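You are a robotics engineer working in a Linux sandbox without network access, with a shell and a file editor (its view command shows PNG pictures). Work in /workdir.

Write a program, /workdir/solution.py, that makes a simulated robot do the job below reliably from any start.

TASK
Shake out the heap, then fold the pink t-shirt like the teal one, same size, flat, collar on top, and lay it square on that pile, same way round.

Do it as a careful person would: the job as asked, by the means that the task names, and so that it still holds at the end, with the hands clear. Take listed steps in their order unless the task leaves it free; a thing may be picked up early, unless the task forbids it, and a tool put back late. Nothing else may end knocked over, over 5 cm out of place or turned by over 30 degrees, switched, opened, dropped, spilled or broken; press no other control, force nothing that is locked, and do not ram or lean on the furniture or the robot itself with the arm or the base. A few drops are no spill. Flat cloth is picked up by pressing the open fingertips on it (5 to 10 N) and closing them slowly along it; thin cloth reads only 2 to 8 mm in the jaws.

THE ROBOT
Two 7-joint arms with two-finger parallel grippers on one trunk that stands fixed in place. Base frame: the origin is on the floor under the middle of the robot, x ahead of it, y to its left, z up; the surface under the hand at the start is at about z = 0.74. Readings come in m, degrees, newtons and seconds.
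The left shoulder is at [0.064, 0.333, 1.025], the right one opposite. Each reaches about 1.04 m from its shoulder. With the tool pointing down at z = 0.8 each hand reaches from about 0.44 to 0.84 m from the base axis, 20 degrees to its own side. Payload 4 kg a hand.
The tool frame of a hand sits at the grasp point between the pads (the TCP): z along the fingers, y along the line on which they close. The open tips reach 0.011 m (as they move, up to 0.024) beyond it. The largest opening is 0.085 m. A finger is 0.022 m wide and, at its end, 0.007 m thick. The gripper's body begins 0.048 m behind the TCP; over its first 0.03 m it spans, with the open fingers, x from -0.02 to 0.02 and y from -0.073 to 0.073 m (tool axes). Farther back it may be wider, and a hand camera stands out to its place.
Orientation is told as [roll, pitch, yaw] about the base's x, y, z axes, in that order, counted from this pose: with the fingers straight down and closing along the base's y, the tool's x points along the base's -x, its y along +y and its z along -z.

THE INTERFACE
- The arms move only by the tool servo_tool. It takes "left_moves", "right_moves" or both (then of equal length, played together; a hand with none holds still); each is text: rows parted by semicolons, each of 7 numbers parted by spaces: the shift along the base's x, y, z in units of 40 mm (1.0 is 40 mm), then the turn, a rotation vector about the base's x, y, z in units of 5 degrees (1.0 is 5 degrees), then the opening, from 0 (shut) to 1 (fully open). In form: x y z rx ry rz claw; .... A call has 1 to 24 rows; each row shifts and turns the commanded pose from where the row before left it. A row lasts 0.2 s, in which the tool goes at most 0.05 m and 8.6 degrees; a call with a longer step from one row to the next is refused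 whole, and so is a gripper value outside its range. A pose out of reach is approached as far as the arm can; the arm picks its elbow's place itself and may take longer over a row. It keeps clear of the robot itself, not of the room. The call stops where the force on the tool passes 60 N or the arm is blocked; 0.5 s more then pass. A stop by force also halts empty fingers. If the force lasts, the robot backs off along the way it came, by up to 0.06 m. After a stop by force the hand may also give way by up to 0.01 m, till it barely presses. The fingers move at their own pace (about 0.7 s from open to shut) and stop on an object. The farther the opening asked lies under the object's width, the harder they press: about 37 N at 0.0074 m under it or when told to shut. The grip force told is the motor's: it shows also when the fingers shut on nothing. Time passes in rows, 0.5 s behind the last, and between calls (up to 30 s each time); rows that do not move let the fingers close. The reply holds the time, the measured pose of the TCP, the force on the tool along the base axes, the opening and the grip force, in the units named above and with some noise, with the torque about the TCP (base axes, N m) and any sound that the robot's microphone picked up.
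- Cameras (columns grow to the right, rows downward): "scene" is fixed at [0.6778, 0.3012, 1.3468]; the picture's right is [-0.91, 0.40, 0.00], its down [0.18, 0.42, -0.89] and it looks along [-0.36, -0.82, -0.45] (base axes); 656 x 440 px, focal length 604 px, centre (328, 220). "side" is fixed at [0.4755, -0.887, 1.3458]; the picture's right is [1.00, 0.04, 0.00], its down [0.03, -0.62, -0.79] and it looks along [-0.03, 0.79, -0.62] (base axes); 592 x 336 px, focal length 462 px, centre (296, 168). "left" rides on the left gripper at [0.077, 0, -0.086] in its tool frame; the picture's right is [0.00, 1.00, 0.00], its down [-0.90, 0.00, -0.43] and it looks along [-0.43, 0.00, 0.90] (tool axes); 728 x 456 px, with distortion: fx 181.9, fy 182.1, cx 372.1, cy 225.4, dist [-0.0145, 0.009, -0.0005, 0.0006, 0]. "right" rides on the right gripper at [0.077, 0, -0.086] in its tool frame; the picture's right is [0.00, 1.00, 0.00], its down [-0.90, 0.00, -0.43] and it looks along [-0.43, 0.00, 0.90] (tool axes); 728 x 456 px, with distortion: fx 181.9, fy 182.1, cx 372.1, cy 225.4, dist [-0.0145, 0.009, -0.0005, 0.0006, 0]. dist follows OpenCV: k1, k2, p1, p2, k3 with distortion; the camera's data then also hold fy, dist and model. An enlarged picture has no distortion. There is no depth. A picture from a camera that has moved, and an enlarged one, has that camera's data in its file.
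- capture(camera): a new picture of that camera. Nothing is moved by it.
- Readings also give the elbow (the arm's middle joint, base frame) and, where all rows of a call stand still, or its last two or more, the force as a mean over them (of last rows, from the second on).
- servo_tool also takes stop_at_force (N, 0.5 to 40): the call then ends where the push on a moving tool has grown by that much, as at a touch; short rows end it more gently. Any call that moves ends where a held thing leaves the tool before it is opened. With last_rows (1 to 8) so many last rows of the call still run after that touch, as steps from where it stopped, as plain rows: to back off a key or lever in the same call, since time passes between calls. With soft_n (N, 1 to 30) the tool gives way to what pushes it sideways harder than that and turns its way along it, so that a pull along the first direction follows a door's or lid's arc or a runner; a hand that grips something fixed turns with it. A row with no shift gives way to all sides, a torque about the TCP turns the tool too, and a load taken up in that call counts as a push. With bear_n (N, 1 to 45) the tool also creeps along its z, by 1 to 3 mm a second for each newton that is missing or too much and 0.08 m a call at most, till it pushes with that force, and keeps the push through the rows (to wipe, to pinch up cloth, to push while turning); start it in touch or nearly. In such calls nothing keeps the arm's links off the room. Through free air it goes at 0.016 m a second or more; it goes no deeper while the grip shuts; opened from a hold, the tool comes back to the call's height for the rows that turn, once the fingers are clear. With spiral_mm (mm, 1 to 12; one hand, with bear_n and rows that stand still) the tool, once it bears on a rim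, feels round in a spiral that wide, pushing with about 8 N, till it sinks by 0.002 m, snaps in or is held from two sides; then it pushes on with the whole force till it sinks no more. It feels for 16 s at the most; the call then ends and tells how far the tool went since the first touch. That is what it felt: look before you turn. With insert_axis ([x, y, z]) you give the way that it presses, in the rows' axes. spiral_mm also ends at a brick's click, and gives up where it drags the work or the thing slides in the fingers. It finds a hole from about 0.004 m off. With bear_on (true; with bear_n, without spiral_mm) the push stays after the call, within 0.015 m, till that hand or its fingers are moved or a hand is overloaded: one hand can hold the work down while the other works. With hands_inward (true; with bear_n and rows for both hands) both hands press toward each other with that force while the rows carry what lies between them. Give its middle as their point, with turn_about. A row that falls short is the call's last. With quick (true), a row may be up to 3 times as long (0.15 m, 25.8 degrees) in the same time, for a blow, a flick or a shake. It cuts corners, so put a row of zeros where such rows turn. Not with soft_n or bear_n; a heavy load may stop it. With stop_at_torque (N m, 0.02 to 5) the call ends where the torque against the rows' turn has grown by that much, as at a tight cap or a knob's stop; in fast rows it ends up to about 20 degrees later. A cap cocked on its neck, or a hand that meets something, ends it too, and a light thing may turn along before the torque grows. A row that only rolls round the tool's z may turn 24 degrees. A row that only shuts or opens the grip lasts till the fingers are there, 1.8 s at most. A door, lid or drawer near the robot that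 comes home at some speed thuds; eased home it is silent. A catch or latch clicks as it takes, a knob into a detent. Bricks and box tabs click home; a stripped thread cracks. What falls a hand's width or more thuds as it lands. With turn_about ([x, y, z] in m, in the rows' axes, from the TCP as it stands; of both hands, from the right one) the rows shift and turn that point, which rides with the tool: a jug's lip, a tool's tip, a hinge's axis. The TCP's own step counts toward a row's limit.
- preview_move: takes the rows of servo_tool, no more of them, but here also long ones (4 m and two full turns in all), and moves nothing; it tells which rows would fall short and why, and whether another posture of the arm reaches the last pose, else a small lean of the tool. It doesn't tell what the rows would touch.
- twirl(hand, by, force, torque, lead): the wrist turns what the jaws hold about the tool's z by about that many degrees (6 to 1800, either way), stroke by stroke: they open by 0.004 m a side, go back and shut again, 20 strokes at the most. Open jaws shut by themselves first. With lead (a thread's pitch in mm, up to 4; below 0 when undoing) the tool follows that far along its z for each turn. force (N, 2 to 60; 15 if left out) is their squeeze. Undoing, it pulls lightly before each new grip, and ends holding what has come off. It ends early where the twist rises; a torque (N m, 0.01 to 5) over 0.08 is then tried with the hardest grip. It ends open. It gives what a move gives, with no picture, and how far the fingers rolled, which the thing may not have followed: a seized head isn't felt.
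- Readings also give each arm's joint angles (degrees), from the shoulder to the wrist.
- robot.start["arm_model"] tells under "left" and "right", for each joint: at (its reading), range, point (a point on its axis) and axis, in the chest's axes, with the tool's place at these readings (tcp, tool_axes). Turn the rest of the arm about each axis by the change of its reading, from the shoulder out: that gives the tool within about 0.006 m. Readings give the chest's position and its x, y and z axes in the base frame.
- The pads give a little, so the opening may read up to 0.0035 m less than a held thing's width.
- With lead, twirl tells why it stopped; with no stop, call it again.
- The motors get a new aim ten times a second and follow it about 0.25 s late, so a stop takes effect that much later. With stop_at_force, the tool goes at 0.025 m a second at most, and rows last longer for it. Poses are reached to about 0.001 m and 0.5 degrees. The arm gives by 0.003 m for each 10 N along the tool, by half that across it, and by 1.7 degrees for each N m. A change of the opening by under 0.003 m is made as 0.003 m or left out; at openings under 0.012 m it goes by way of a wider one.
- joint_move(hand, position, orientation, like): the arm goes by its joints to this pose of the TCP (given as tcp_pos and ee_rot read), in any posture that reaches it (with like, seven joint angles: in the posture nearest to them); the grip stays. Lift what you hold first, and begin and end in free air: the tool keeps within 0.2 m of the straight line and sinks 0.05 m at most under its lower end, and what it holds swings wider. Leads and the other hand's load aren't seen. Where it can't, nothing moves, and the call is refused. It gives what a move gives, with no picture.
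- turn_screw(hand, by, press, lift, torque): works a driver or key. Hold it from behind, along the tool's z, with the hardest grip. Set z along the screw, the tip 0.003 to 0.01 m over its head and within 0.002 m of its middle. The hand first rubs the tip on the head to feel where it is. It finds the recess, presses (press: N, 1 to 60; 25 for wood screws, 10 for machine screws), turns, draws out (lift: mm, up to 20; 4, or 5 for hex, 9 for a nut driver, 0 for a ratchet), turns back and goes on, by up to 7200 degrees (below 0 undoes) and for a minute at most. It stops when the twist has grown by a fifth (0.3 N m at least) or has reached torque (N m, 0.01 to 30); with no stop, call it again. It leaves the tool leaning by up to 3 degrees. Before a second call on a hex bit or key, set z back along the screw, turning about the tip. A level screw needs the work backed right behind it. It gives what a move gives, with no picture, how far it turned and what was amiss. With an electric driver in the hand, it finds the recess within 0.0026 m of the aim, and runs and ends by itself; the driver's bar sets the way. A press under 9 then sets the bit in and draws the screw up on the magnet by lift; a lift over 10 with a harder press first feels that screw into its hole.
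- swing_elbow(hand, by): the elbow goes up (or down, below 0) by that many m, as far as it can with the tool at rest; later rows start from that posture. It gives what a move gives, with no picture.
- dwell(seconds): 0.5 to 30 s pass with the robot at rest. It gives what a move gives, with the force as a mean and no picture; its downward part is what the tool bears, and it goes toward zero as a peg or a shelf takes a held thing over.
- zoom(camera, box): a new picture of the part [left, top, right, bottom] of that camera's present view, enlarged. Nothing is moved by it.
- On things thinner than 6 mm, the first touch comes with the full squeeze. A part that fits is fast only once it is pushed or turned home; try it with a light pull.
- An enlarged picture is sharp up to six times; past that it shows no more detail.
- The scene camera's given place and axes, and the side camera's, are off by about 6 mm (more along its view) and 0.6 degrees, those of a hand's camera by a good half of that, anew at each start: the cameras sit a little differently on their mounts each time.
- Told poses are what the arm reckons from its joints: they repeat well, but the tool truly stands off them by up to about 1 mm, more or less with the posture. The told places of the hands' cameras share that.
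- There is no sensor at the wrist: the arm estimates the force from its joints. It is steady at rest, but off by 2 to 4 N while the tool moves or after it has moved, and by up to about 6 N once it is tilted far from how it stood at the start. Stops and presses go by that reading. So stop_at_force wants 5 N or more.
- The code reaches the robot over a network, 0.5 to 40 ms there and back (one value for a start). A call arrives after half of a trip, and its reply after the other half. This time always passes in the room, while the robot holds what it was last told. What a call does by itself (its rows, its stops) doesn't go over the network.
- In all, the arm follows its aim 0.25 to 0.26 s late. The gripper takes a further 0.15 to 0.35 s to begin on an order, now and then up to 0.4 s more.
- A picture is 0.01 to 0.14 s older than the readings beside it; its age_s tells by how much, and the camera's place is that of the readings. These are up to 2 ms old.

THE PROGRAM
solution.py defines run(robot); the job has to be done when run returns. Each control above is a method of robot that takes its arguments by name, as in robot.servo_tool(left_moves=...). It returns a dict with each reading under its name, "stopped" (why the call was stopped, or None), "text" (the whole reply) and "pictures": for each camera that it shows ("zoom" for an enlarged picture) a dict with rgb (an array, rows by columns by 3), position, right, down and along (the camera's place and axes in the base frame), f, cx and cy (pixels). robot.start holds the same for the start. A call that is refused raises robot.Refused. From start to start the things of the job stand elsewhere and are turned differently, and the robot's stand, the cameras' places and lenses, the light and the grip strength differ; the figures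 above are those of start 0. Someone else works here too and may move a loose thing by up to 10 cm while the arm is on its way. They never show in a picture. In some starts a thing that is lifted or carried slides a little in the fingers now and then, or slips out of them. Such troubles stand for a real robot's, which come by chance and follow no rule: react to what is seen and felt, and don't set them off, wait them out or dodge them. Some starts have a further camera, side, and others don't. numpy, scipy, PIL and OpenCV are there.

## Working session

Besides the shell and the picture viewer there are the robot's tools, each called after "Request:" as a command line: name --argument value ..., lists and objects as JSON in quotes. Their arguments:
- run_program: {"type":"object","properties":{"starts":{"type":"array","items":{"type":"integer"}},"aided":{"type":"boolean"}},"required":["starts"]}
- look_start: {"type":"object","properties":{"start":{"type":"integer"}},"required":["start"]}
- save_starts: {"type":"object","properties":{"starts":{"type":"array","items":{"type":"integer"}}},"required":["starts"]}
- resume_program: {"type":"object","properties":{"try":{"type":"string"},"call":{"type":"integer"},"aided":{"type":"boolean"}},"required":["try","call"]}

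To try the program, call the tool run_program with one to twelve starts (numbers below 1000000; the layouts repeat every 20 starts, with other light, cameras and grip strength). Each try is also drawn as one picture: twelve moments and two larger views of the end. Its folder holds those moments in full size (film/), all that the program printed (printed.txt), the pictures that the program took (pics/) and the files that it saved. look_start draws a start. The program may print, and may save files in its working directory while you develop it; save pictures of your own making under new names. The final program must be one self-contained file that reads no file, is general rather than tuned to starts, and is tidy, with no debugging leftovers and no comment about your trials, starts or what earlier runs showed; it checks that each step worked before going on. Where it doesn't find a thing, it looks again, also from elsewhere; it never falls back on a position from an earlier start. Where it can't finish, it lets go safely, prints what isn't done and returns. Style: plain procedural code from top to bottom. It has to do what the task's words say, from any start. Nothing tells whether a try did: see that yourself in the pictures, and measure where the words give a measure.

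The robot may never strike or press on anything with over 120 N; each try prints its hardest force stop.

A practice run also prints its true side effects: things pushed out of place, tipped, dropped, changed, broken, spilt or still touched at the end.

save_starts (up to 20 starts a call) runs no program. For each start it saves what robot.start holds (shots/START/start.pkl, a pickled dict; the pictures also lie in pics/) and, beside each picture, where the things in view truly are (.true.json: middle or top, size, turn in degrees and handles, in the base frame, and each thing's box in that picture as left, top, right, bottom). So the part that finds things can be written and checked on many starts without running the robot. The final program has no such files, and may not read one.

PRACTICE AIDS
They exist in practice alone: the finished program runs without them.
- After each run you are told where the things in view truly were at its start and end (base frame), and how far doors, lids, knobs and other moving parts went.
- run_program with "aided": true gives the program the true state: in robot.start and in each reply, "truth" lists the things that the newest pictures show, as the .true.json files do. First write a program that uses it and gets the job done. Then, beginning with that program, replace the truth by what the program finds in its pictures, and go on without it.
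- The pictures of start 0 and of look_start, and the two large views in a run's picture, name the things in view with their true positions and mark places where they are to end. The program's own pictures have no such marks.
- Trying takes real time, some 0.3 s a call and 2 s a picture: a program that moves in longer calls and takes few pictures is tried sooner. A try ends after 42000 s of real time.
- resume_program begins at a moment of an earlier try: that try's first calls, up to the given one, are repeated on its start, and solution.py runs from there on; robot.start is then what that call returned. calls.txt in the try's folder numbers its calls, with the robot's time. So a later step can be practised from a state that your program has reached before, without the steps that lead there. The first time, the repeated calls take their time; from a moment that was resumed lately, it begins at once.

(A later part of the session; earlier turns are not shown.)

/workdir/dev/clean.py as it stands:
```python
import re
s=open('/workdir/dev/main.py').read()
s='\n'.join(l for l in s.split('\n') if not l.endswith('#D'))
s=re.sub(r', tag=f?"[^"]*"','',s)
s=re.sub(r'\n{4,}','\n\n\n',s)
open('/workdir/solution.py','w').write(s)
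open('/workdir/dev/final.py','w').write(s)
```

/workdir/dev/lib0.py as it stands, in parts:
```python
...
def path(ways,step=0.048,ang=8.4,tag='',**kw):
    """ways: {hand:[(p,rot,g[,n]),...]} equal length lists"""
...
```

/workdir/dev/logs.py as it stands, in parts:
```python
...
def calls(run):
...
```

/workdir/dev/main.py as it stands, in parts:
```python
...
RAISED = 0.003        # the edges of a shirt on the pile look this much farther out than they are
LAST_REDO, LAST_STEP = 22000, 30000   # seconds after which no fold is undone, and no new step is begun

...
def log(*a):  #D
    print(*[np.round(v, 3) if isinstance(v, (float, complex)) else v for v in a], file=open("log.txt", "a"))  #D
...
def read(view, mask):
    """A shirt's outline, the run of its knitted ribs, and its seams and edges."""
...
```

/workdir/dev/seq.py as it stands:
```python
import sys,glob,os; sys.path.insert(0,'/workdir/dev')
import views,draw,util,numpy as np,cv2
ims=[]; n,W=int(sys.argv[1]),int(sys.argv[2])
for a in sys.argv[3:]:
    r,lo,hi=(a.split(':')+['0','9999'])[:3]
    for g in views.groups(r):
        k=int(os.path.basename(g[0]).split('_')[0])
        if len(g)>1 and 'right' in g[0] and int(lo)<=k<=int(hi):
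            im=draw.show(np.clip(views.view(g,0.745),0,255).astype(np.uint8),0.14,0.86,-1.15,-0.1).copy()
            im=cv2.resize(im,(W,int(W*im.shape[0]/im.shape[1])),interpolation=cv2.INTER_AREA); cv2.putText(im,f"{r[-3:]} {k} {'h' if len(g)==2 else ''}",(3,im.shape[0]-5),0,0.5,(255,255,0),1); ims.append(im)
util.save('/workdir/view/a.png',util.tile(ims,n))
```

View /workdir/view/a.png

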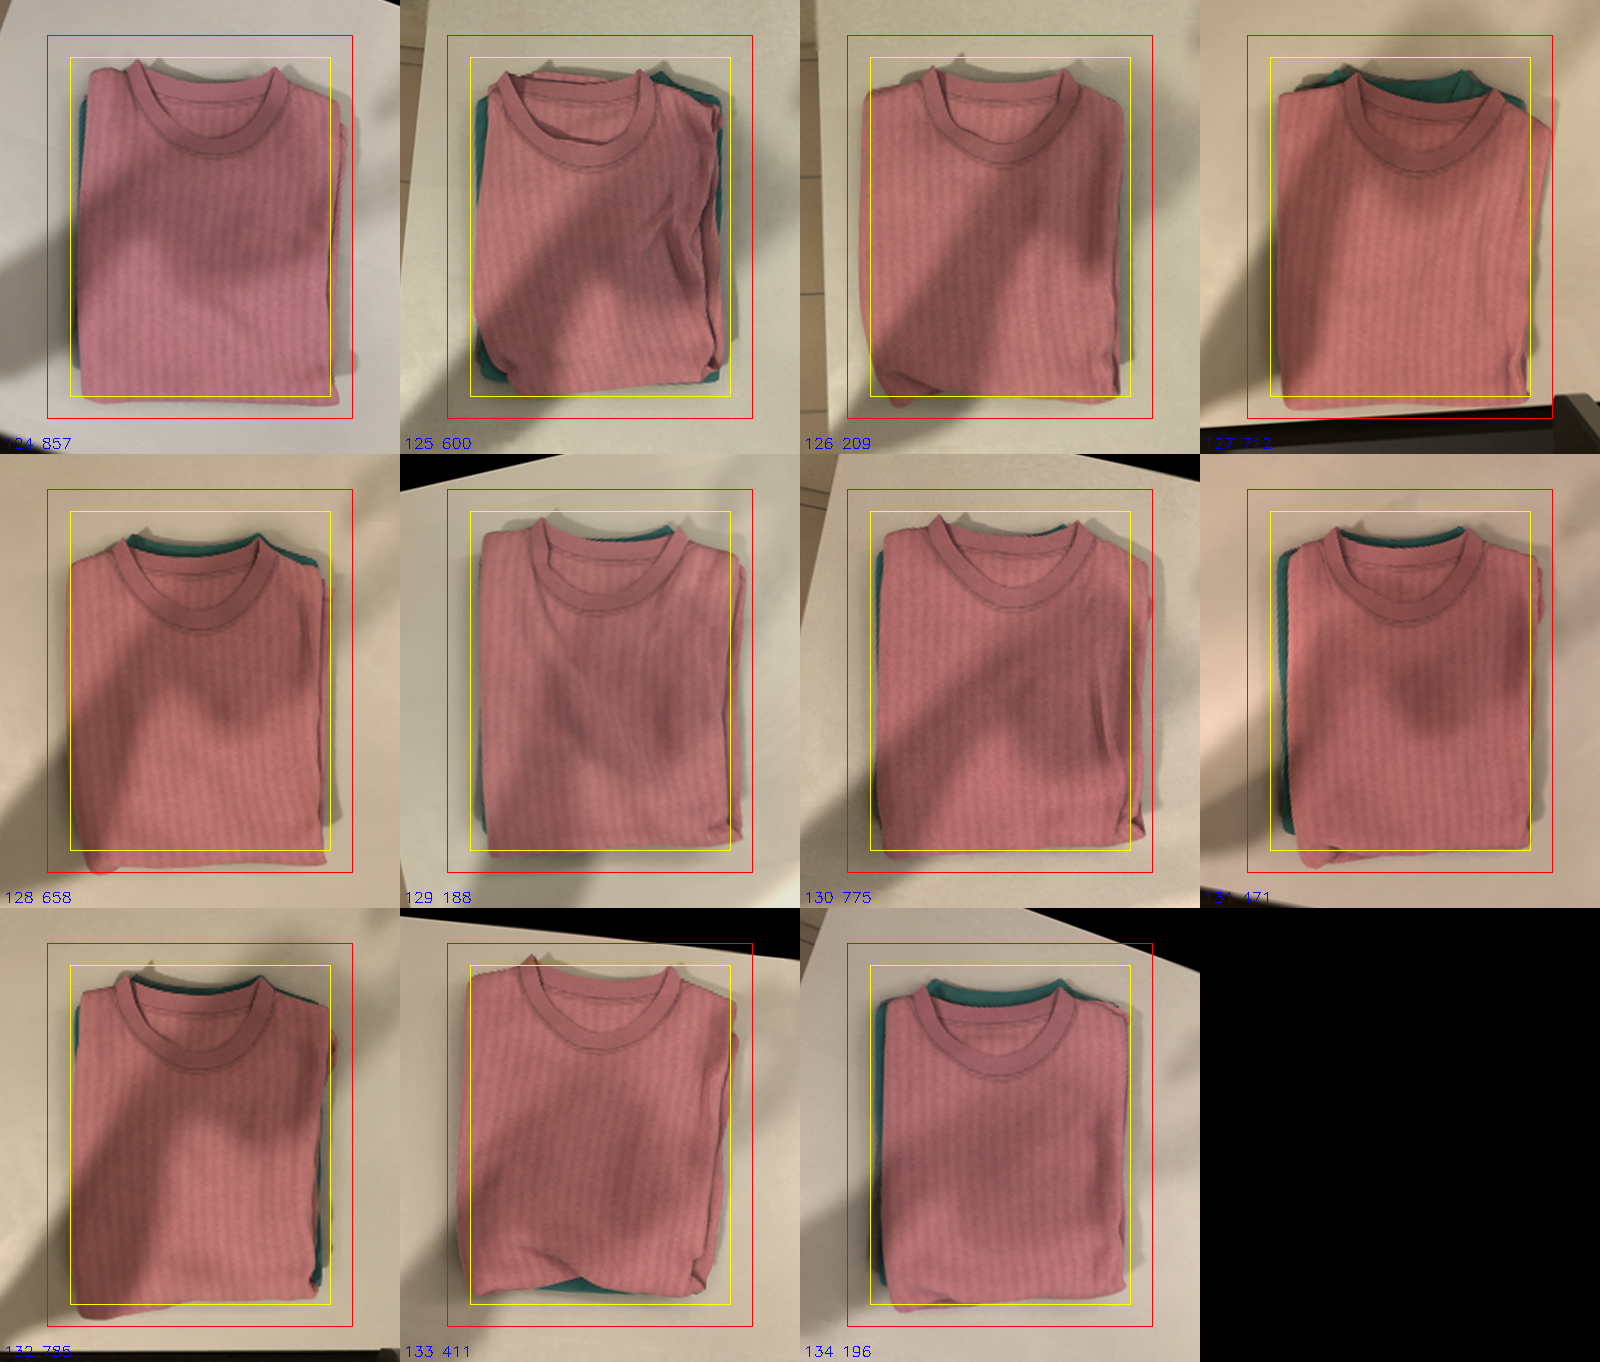

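View /workdir/runs/027_start125/film.png

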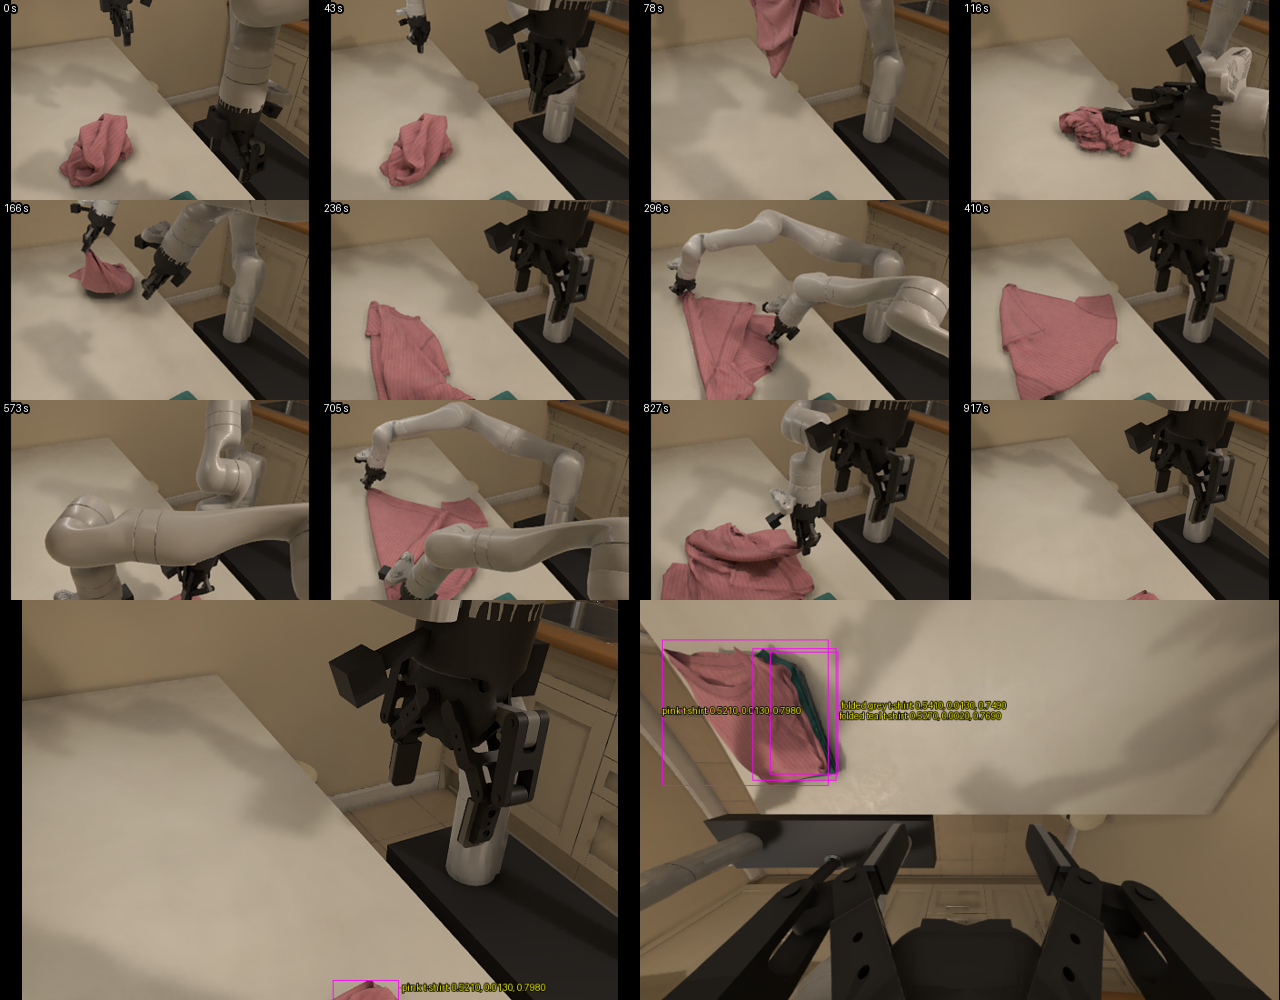

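View /workdir/runs/027_start133/film.png

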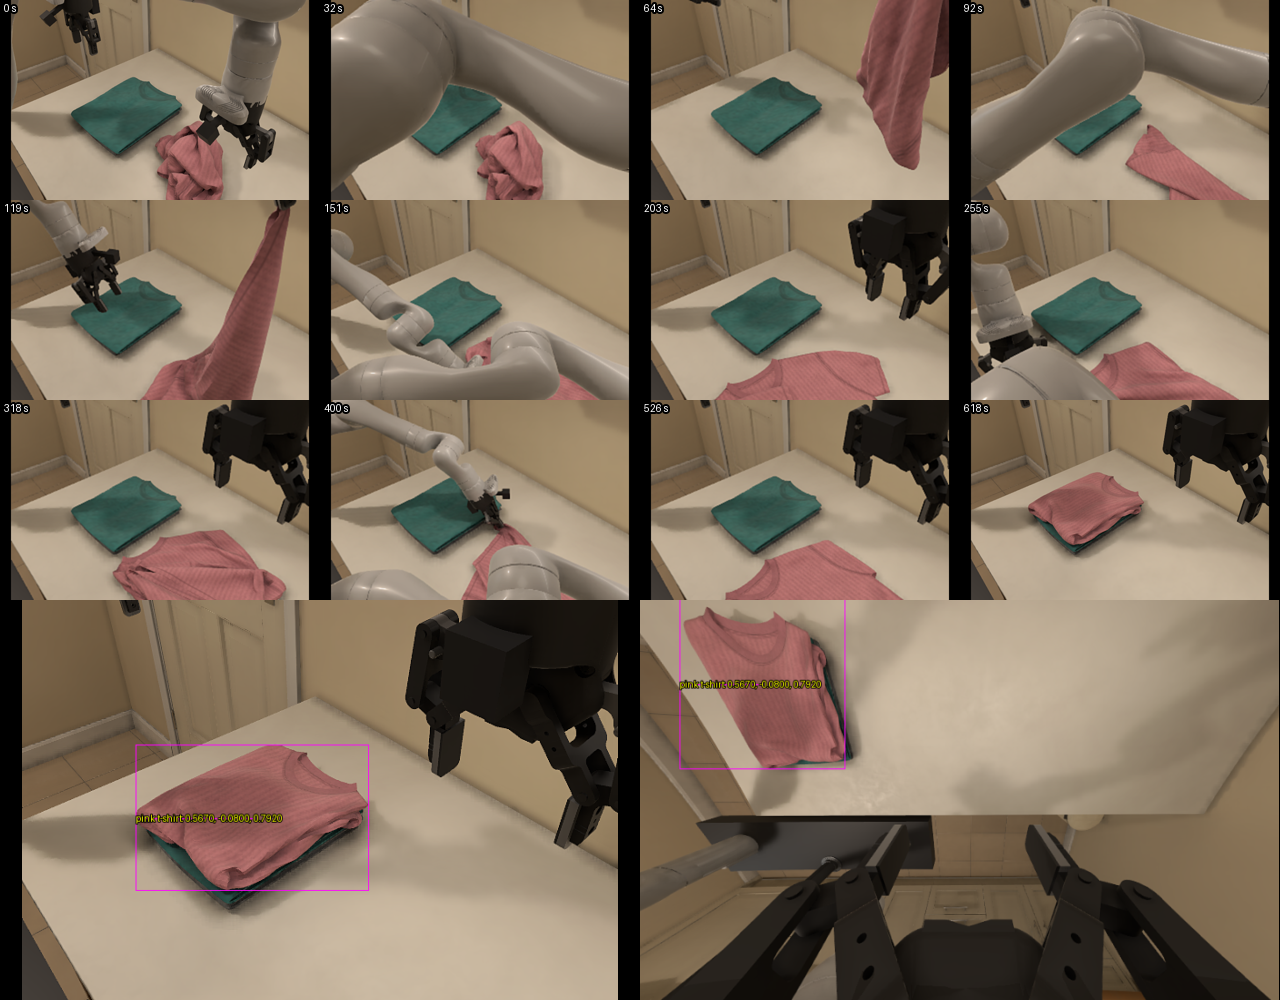

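```bash
cd /workdir; ls runs/027_start130 runs/027_start130/film; grep -n -i "limit\|force\|left the" runs/027_start130/calls.txt | head; head -3 runs/027_start130/calls.txt; ls -la --time-style=full-iso runs/027_start*/printed.txt; python3 - <<'E'
import glob,re,collections
R=collections.defaultdict(list)
for f in sorted(glob.glob('/workdir/runs/0*/log.txt')):
    m=re.findall(r'real (\d+) sim [\d.]+ \(\+([\d.]+)\)',open(f).read())
    if m:
        r=sum(int(a) for a,b in m); s=sum(float(b) for a,b in m)
        if s>20: R[f.split('/')[3][:3]].append(r/s)
for k,v in R.items(): print(k,len(v),round(min(v),1),round(sum(v)/len(v),1))
E
```

```text
runs/027_start130:
calls.txt
film
film.png
pics
printed.txt
solution.py

runs/027_start130/film:
00_0s.png
01_44s.png
02_93s.png
03_133s.png
04_192s.png
05_269s.png
06_419s.png
07_579s.png
08_717s.png
09_843s.png
10_1038s.png
11_1177s.png
1 9.9 s joint_move
2 19.1 s joint_move
3 19.1 s capture
-rw-r--r-- 1 agent agent  864 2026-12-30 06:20:07.129024337 +0000 runs/027_start124/printed.txt
-rw-r--r-- 1 agent agent 1016 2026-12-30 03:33:45.000680310 +0000 runs/027_start125/printed.txt
-rw-r--r-- 1 agent agent  130 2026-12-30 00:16:29.476272406 +0000 runs/027_start126/printed.txt
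-rw-r--r-- 1 agent agent  842 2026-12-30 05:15:23.276890483 +0000 runs/027_start127/printed.txt
-rw-r--r-- 1 agent agent  660 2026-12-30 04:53:17.404844787 +0000 runs/027_start128/printed.txt
-rw-r--r-- 1 agent agent  130 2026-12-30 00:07:24.732253632 +0000 runs/027_start129/printed.txt
-rw-r--r-- 1 agent agent 1014 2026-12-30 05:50:55.896963982 +0000 runs/027_start130/printed.txt
-rw-r--r-- 1 agent agent  566 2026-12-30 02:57:54.916606208 +0000 runs/027_start131/printed.txt
-rw-r--r-- 1 agent agent  353 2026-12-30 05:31:11.988923180 +0000 runs/027_start132/printed.txt
-rw-r--r-- 1 agent agent  313 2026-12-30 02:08:34.760504188 +0000 runs/027_start133/printed.txt
-rw-r--r-- 1 agent agent  240 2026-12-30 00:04:26.016247472 +0000 runs/027_start134/printed.txt
-rw-r--r-- 1 agent agent  241 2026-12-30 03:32:24.044677520 +0000 runs/027_start135/printed.txt
004 2 2.4 2.7
005 12 33.5 41.7
006 2 3.2 3.3
007 1 2.0 2.0
008 8 2.6 2.8
009 12 4.4 18.5
010 12 24.8 27.3
011 1 19.4 19.4
012 1 17.1 17.1
013 1 20.0 20.0
014 1 19.7 19.7
015 1 2.2 2.2
016 1 20.1 20.1
017 1 20.0 20.0
019 12 23.8 25.1
022 12 20.9 29.7
023 12 27.1 28.6
024 12 20.8 22.4
```

```bash
cd /workdir; cat runs/027_start135/printed.txt; ls runs/027_start135 runs/027_start135/pics | tail -8; tail -4 runs/027_start135/calls.txt; echo ---; awk '{print}' runs/027_start130/calls.txt | grep -v "servo_tool$\|capture$\|zoom$\|joint_move$" | head; ls runs/027_start130/pics/*.png | wc -l; python3 dev/seq.py 8 200 runs/027_start130 | tail -3
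```

```text
The shirt lies flat; folding it.
On the pile: edges off by -4, 23, 0 and -4 mm, 24 mm sticking out, collar 21 mm aside: it is not square on the pile; a part sticks out; the collar is not on top in the middle
The shirt lies flat; folding it.
569_zoom.json
569_zoom.png
570_zoom.json
570_zoom.png
571_zoom.json
571_zoom.png
577_left.json
577_left.png
---
78 139.4 s dwell
228 383.9 s dwell
282 477.2 s dwell
338 564.8 s dwell
649 1070.0 s dwell
242
tail: cannot open 'runs/027_start135/calls.txt' for reading: No such file or directory
```

```bash
cd /workdir; python3 - <<'E'
import glob,os,sys
sys.path.insert(0,'dev')
L=[l.split() for l in open('runs/027_start130/calls.txt')]
t=0
out=[]
for l in L:
    n,s,k=int(l[0]),float(l[1]),l[3]
    out.append(f"{n}:{k[:3]}+{s-t:.1f}"); t=s
print(' '.join(out[195:420]))
E
ls runs/027_start130/pics/*.png | xargs -n1 basename | tr '\n' ' ' | cut -c1-2600; sed -n '/^def hang_up/,/^def hold_on_pile/p' solution.py
```

```text
196:cap+0.2 197:zoo+0.1 198:zoo+0.1 199:zoo+0.1 200:zoo+0.1 201:ser+4.6 202:ser+2.3 203:ser+1.7 204:ser+1.4 205:ser+2.7 206:ser+4.8 207:cap+0.1 208:ser+2.1 209:cap+0.0 210:ser+2.0 211:ser+1.6 212:ser+1.5 213:ser+2.1 214:ser+1.4 215:ser+3.8 216:ser+2.5 217:joi+3.0 218:ser+1.3 219:joi+5.0 220:ser+1.4 221:cap+0.0 222:cap+0.2 223:zoo+0.2 224:zoo+0.1 225:zoo+0.2 226:zoo+0.1 227:ser+4.3 228:dwe+1.0 229:ser+1.7 230:ser+1.7 231:ser+3.2 232:ser+1.5 233:ser+1.5 234:ser+1.2 235:ser+2.9 236:ser+2.3 237:joi+3.0 238:ser+1.8 239:joi+3.0 240:ser+1.3 241:cap+0.0 242:cap+0.3 243:zoo+0.2 244:zoo+0.1 245:zoo+0.2 246:zoo+0.1 247:ser+5.0 248:ser+2.2 249:ser+1.6 250:ser+1.6 251:ser+0.7 252:ser+2.4 253:ser+4.1 254:cap+0.0 255:ser+3.0 256:cap+0.0 257:ser+1.9 258:ser+2.7 259:ser+1.6 260:ser+2.0 261:ser+1.2 262:ser+2.9 263:ser+3.1 264:joi+3.7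 265:ser+1.9 266:joi+4.2 267:ser+1.3 268:cap+0.0 269:cap+0.3 270:zoo+0.1 271:zoo+0.2 272:zoo+0.1 273:zoo+0.2 274:ser+5.7 275:ser+2.3 276:ser+2.1 277:ser+3.1 278:ser+0.7 279:ser+1.0 280:ser+1.5 281:ser+1.9 282:dwe+1.0 283:ser+1.1 284:ser+1.5 285:ser+1.2 286:ser+1.1 287:joi+2.8 288:ser+0.9 289:joi+3.0 290:ser+1.1 291:cap+0.0 292:cap+0.3 293:cap+0.2 294:cap+0.1 295:zoo+0.2 296:cap+0.2 297:ser+3.6 298:ser+2.0 299:ser+1.7 300:ser+1.3 301:ser+2.3 302:ser+4.2 303:cap+0.0 304:ser+2.4 305:cap+0.0 306:ser+1.8 307:ser+1.8 308:ser+1.3 309:ser+2.6 310:ser+0.9 311:ser+0.7 312:ser+0.7 313:ser+0.7 314:ser+3.1 315:ser+3.0 316:joi+3.8 317:ser+1.5 318:joi+3.9 319:ser+1.3 320:cap+0.0 321:cap+0.2 322:zoo+0.1 323:zoo+0.1 324:zoo+0.1 325:zoo+0.1 326:ser+4.5 327:ser+3.5 328:ser+1.7 329:ser+1.6 330:ser+2.5 331:ser+4.9 332:cap+0.0 333:ser+2.9 334:cap+0.1 335:ser+2.5 336:ser+1.6 337:ser+1.9 338:dwe+1.0 339:ser+2.1 340:ser+0.7 341:ser+2.9 342:ser+3.2 343:joi+3.0 344:ser+2.3 345:joi+4.3 346:ser+1.3 347:cap+0.0 348:cap+0.2 349:zoo+0.1 350:zoo+0.1 351:zoo+0.1 352:zoo+0.1 353:ser+4.7 354:ser+1.7 355:ser+2.3 356:ser+2.7 357:ser+0.7 358:ser+1.0 359:ser+0.9 360:ser+2.9 361:ser+3.1 362:joi+2.9 363:ser+1.3 364:joi+3.7 365:ser+1.4 366:cap+0.0 367:cap+0.2 368:zoo+0.2 369:zoo+0.1 370:zoo+0.1 371:zoo+0.1 372:ser+4.7 373:ser+1.6 374:ser+1.4 375:ser+2.2 376:ser+1.6 377:ser+3.5 378:ser+3.1 379:joi+3.8 380:ser+2.6 381:joi+4.4 382:ser+1.8 383:cap+0.1 384:cap+0.2 385:zoo+0.2 386:zoo+0.1 387:zoo+0.1 388:zoo+0.2 389:cap+0.6 390:ser+1.8 391:ser+1.6 392:ser+1.2 393:cap+0.0 394:ser+3.1 395:cap+0.0 396:ser+1.3 397:cap+0.0 398:ser+0.9 399:ser+2.2 400:joi+3.7 401:ser+1.6 402:cap+0.0 403:cap+0.1 404:zoo+0.1 405:zoo+0.2 406:zoo+0.1 407:zoo+0.1 408:ser+1.7 409:ser+1.1 410:ser+1.1 411:ser+1.1 412:joi+2.1 413:ser+1.1 414:joi+1.6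 415:ser+1.1 416:cap+0.0 417:cap+0.3 418:cap+0.2 419:cap+0.2 420:zoo+0.2
000_left.png 000_right.png 000_scene.png 000_side.png 005_left.png 006_zoom.png 007_right.png 028_left.png 029_zoom.png 030_left.png 031_left.png 032_left.png 033_right.png 034_zoom.png 035_left.png 045_left.png 055_left.png 056_left.png 057_left.png 058_right.png 059_zoom.png 061_left.png 070_left.png 073_left.png 091_left.png 092_right.png 093_zoom.png 094_zoom.png 095_zoom.png 096_zoom.png 115_left.png 116_right.png 117_zoom.png 118_zoom.png 119_zoom.png 120_zoom.png 135_left.png 136_right.png 137_zoom.png 138_zoom.png 139_zoom.png 140_zoom.png 141_left.png 145_left.png 148_left.png 150_left.png 155_left.png 156_right.png 157_zoom.png 159_zoom.png 160_zoom.png 161_zoom.png 168_left.png 182_left.png 183_left.png 184_zoom.png 185_zoom.png 186_zoom.png 187_zoom.png 196_left.png 197_left.png 198_zoom.png 199_zoom.png 200_zoom.png 201_zoom.png 202_left.png 203_left.png 216_left.png 218_left.png 230_left.png 231_right.png 232_zoom.png 233_zoom.png 234_zoom.png 235_zoom.png 243_left.png 245_left.png 259_left.png 260_right.png 261_zoom.png 262_zoom.png 263_zoom.png 264_zoom.png 280_left.png 281_right.png 282_zoom.png 283_zoom.png 284_zoom.png 285_zoom.png 294_left.png 296_left.png 309_left.png 310_right.png 311_zoom.png 312_zoom.png 313_zoom.png 314_zoom.png 333_left.png 334_left.png 335_left.png 336_right.png 337_zoom.png 338_left.png 346_left.png 348_left.png 364_left.png 365_right.png 366_zoom.png 367_zoom.png 368_zoom.png 369_zoom.png 377_left.png 379_left.png 393_left.png 394_right.png 395_zoom.png 396_zoom.png 397_zoom.png 398_zoom.png 413_left.png 414_right.png 415_zoom.png 416_zoom.png 417_zoom.png 418_zoom.png 431_left.png 432_right.png 433_zoom.png 434_zoom.png 435_zoom.png 436_zoom.png 437_left.png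 441_left.png 443_left.png 445_left.png 450_left.png 451_right.png 452_zoom.png 453_zoom.png 454_zoom.png 455_zoom.png 464_left.png 465_left.png 466_left.png 467_right.png 468_zoom.png 469_left.png 477_left.png 479_left.png 493_left.png 494_right.png 495_zoom.png 496_zoom.png 497_zoom.png 498_zoom.png 505_left.png 507_left.png 523_left.png 524_left.png 525_left.png 526_right.png 527_zoom.png 528_left.png 535_left.png 537_left.png 553_left.png 554_right.png 555_zoom.png 556_zoom.png 557_zoom.png 558_zoom.png 567_left.png 569_left.png 582_left.png 583_right.png 584_zoom.png 585_zoom.png 586_zoom.png 587_zoom.png 602_left.png 603_right.png 604_zoom.png 605_zoom.png 606_zoom.png 607_zoom.png 622_left.png 623_left.png 625_left.png 626_right.png 627_zoom.png 628_left.png 635_left.png 637_left.png 653_left.png 654_right.png 655_zoom.png 656_zoom.png 657_zoom.png
def hang_up(spot, inward, surface=None):
    """Pinch the shirt there with the right hand, lift it, shake it, and tell how long it hangs."""
    watch = {"left": [way([0.52, -0.04, now["table"] + 0.44], -62, 75)]}
    high, height = 0.54 - 0.52j, 0.86
    if surface is None:
        move(watch, 0.12)
        pinch({"right": (spot, heading_along("right", spot, inward), inward)}, over=0.1)
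        move({"right": [aloft("right", (spot + high) / 2, 0.3), aloft("right", high, height, 55)]}, 0.135)
    else:
        move({"left": [way([0.3, 0.5, now["table"] + 0.44])]}, 0.12)
        pinch({"right": (spot, heading_along("right", spot, inward), inward)}, surface=surface, over=0.1)
        move({"right": [aloft("right", spot - 0.05j, 0.3, 30), aloft("right", (spot + high) / 2, 0.55, 55)]}, 0.1)
        move({"right": [aloft("right", high, height, 55)]}, 0.135)
        to_lookout("left")
        move(watch, 0.12)
    swing = 0.06 * unit(outward("right", high))
    move({"right": [aloft("right", high - swing + k * swing, height - 0.04 * abs(k - 1)) for k in (-1, 1, -1, 1, 1)]}, 0.145)
    check_hold(["right"])
    return hanging_length("left")


def lay_bundle(length):
    """Lay the hanging shirt down in a row."""
    start = 0.5 + 1j * (free_y() - 0.14)
    end = start - 1j * length
    move({"right": [aloft("right", start, length + 0.01, 30)]}, 0.12)
    move({"right": [aloft("right", end, 0.06, 10)]}, 0.12)
    let_go({"right": -1j}, 0.9)
    now["avoid"] = [end]


def stretch(span, longest):
    """Part the hands till the cloth between them is just taut; a weak grip gets less pull."""
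    enough = 2.8 if min(now[h + "_gripper_force"] for h in HANDS) > 10 else 1.3
    while True:
        along = (here("left") - here("right")) / span
        pull = (np.array(now["right_ft_force"]) - now["left_ft_force"]) @ along / 2
        if pull > enough or span + 0.01 > longest:
            return span - np.clip((pull - 3) * 0.008, 0, 0.04)
        more = min(0.03, longest - span)
        move({"right": [way(here("right") - more * along)]})
        span += more


def abreast(x, y, span, height, heading, tilt):
    """Waypoints for both hands, the left one at x, y and the right one span to the right of it."""
    return [way([x, y, now["table"] + height], heading, tilt, 0), way([x, y - span, now["table"] + height], heading, tilt / 2, 0)]


def together(*pairs):
    return dict(zip(HANDS, zip(*pairs)))


def spread_by_ends(length):
    """Take the lowest corner with the left hand, stretch the shirt and lay it away from the robot."""
    y = free_y() - 0.02
    foot = 0.46 + 1j * (y - 0.09)
    move({"right": [aloft("right", foot, length, 60), aloft("right", foot + 0.07 - 0.2j, length - 0.22, 30)],
          "left": [way([0.5, -0.03, now["table"] + 0.36], -55, 55), way(xyz(foot - 0.04 + 0.12j, now["table"] + 0.25), -62, 28, 0, 0.8)]}, 0.09)
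    mask = glance("left", now["table"] + 0.004, is_pink)
    if not mask.any():
        raise Trouble("the low end is not in view")
    spots = GRID[mask]
    lead = (spots / unit(-0.3 + 1j)).real
    spot, inward = tip_hold(mask, spots[lead > lead.max() - 0.006].mean())
    if abs(spot - foot) > 0.2 or not reaches("left", spot):
        raise Trouble("the low end did not come down on the table")
    pinch({"left": (spot, heading_along("left", spot, inward), inward)}, 0.5, over=0.02)
    span = length - 0.1
    move(together([way([0.42, y, now["table"] + 0.3], -62, 25), way([0.48, y - span + 0.12, now["table"] + 0.56], -50, 30)],
                  abreast(0.36, y, span, 0.6, -68, 55)), 0.11)
    check_hold(HANDS)
    span = stretch(span, min(length + 0.03, 0.8))
    left = min(0.665, farthest_x("left", y, 0.01, REACH) - 0.03) + 1j * y
    rights = left - 1j * span * np.exp(-1j * np.radians(np.arange(40)))
    right = next((spot for spot in rights if reaches("right", spot + 0.025)), rights[-1])
    move(together(abreast(0.25, y, span, 0.52, -72, 50), abreast(0.25, y, span, 0.47, -72, 50),
                  [aloft("left", left, 0.025, 30), aloft("right", right, 0.025, 30)]), 0.08)
    check_hold(HANDS)
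    let_go({h: 1 for h in HANDS})
    now["crease"] = left, unit(1j * (left - right))


def lay_by_side(pair, folding):
    """Lift the shirt by two points of one side, swing it out and lay it down, turned over, toward the robot."""
    (a, point_a), (b, point_b) = pair
    line = unit(b - a)
    headings = [degrees(line) if folding else heading_along(h, spot, line) for h, spot in zip(HANDS, (a, b))]
    a, b = pinch({"left": (a, headings[0], line), "right": (b, headings[1], -line)}, 0.45 if folding else 0.55).values()
    span = abs(b - a) - (0 if folding else 0.025)
    rim = (both_sides([HEM, SHOULDER, COLLAR]) - point_a) / unit(point_b - point_a)
    y = free_y() + max(rim.real.min(), -0.1)
    move(together([way(xyz(s, now["table"] + 0.12)) for s in (a, a + span * line)], abreast(0.40, y, span, 0.62, -75, 55)), 0.11)
    check_hold(HANDS)
    far = min(0.785 if folding else 0.72, farthest_x("left", y, 0.48, 0.99), farthest_x("right", y - span, 0.48, 0.99))
    if folding:
        x = far - 0.39
        down = [abreast(x + 0.06, y, span, 0.05, -85, 5), abreast(x + 0.03, y, span, 0.026, -85, 5)]
    else:
        span = stretch(span, max(abs(b - a), abs(point_b - point_a)) + 0.02)
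        x, down = 0.255, []
    move(together(abreast(0.31, y, span, 0.62, -70, 58)), 0.13)
    move(together(abreast(0.55, y, span, 0.56, -60, 60), abreast(far, y, span, 0.48, -55, 60),
                  abreast(far - 0.15, y, span, 0.30, -65, 35), *down, abreast(x, y, span, 0.02, -85, 5)), 0.13)
    check_hold(HANDS)
    let_go({h: -1 for h in HANDS})
    now["crease"] = x + 1j * y, 1 + 0j


def hold_on_pile():
```

View /workdir/runs/027_start130/film.png

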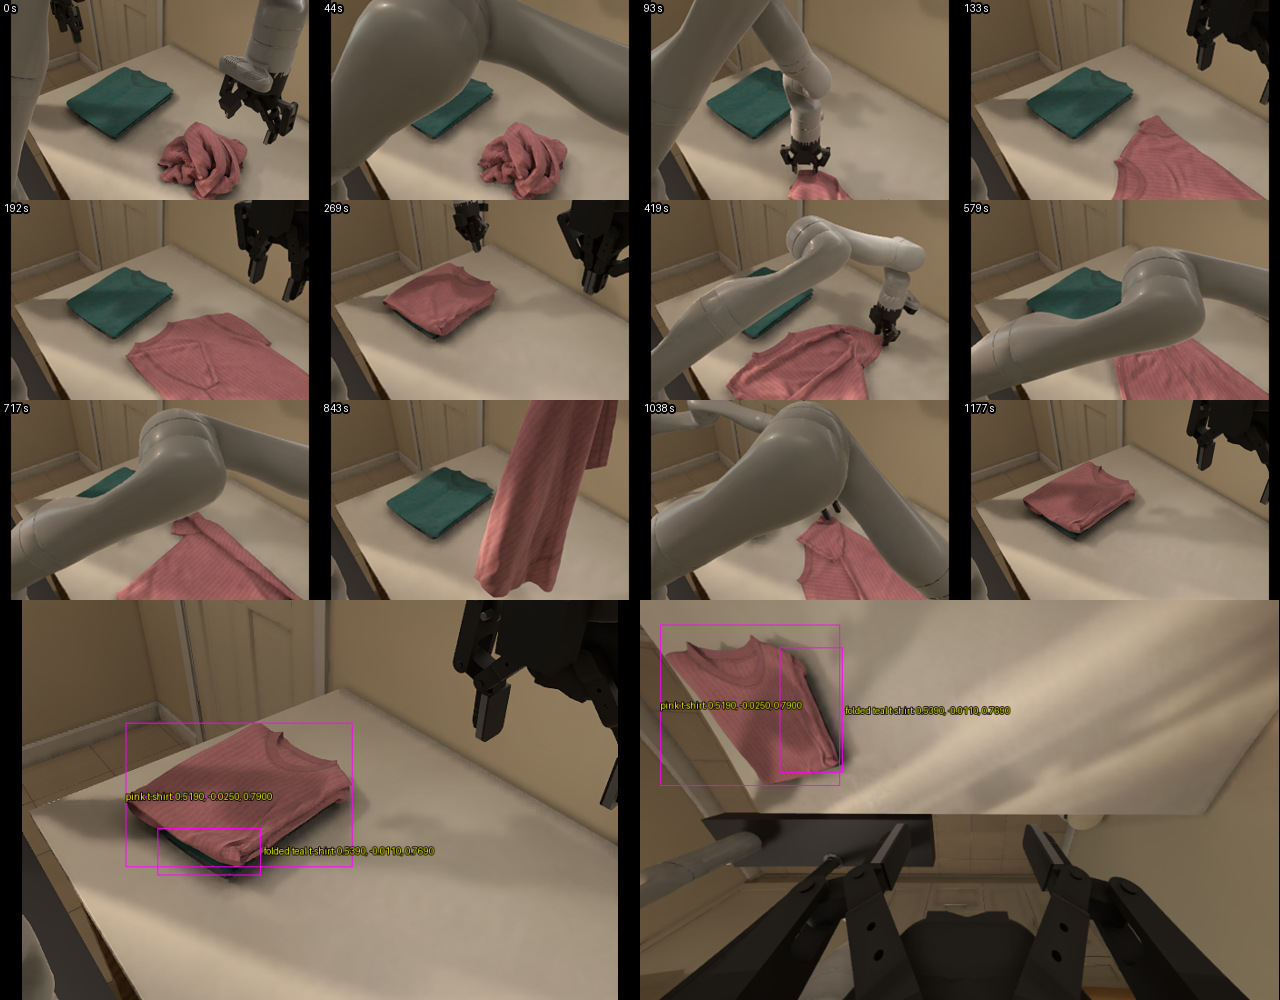

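```bash
cd /workdir; sed -i 's/LAST_REDO, LAST_STEP = 22000, 30000/LAST_REDO, LAST_STEP = 22000, 35000/' dev/main.py; python3 dev/clean.py; diff runs/027_start130/solution.py solution.py; python3 -c "
import importlib.util as u
s=u.spec_from_file_location('s','solution.py'); m=u.module_from_spec(s); s.loader.exec_module(m); print('imports ok', callable(m.run))"; grep -n "#D\|tag=\|open(\|pickle\|truth\|import " solution.py; grep -c "left the tool" runs/027_start*/printed.txt; tail -qn1 runs/027_start*/printed.txt
```

```text
23c23
< LAST_REDO, LAST_STEP = 22000, 30000   # seconds after which no fold is undone, and no new step is begun
---
> LAST_REDO, LAST_STEP = 22000, 35000   # seconds after which no fold is undone, and no new step is begun
imports ok True
6:import time
8:import cv2
9:import numpy as np
10:from scipy.spatial.transform import Rotation
runs/027_start124/printed.txt:0
runs/027_start125/printed.txt:2
runs/027_start126/printed.txt:0
runs/027_start127/printed.txt:1
runs/027_start128/printed.txt:1
runs/027_start129/printed.txt:0
runs/027_start130/printed.txt:2
runs/027_start131/printed.txt:1
runs/027_start132/printed.txt:0
runs/027_start133/printed.txt:0
runs/027_start134/printed.txt:0
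runs/027_start135/printed.txt:0
Done.
Done.
Done.
Not done: a part sticks out
Done.
Done.
Done.
Done.
Not done: a part sticks out
Done.
Done.
The shirt lies flat; folding it.
```

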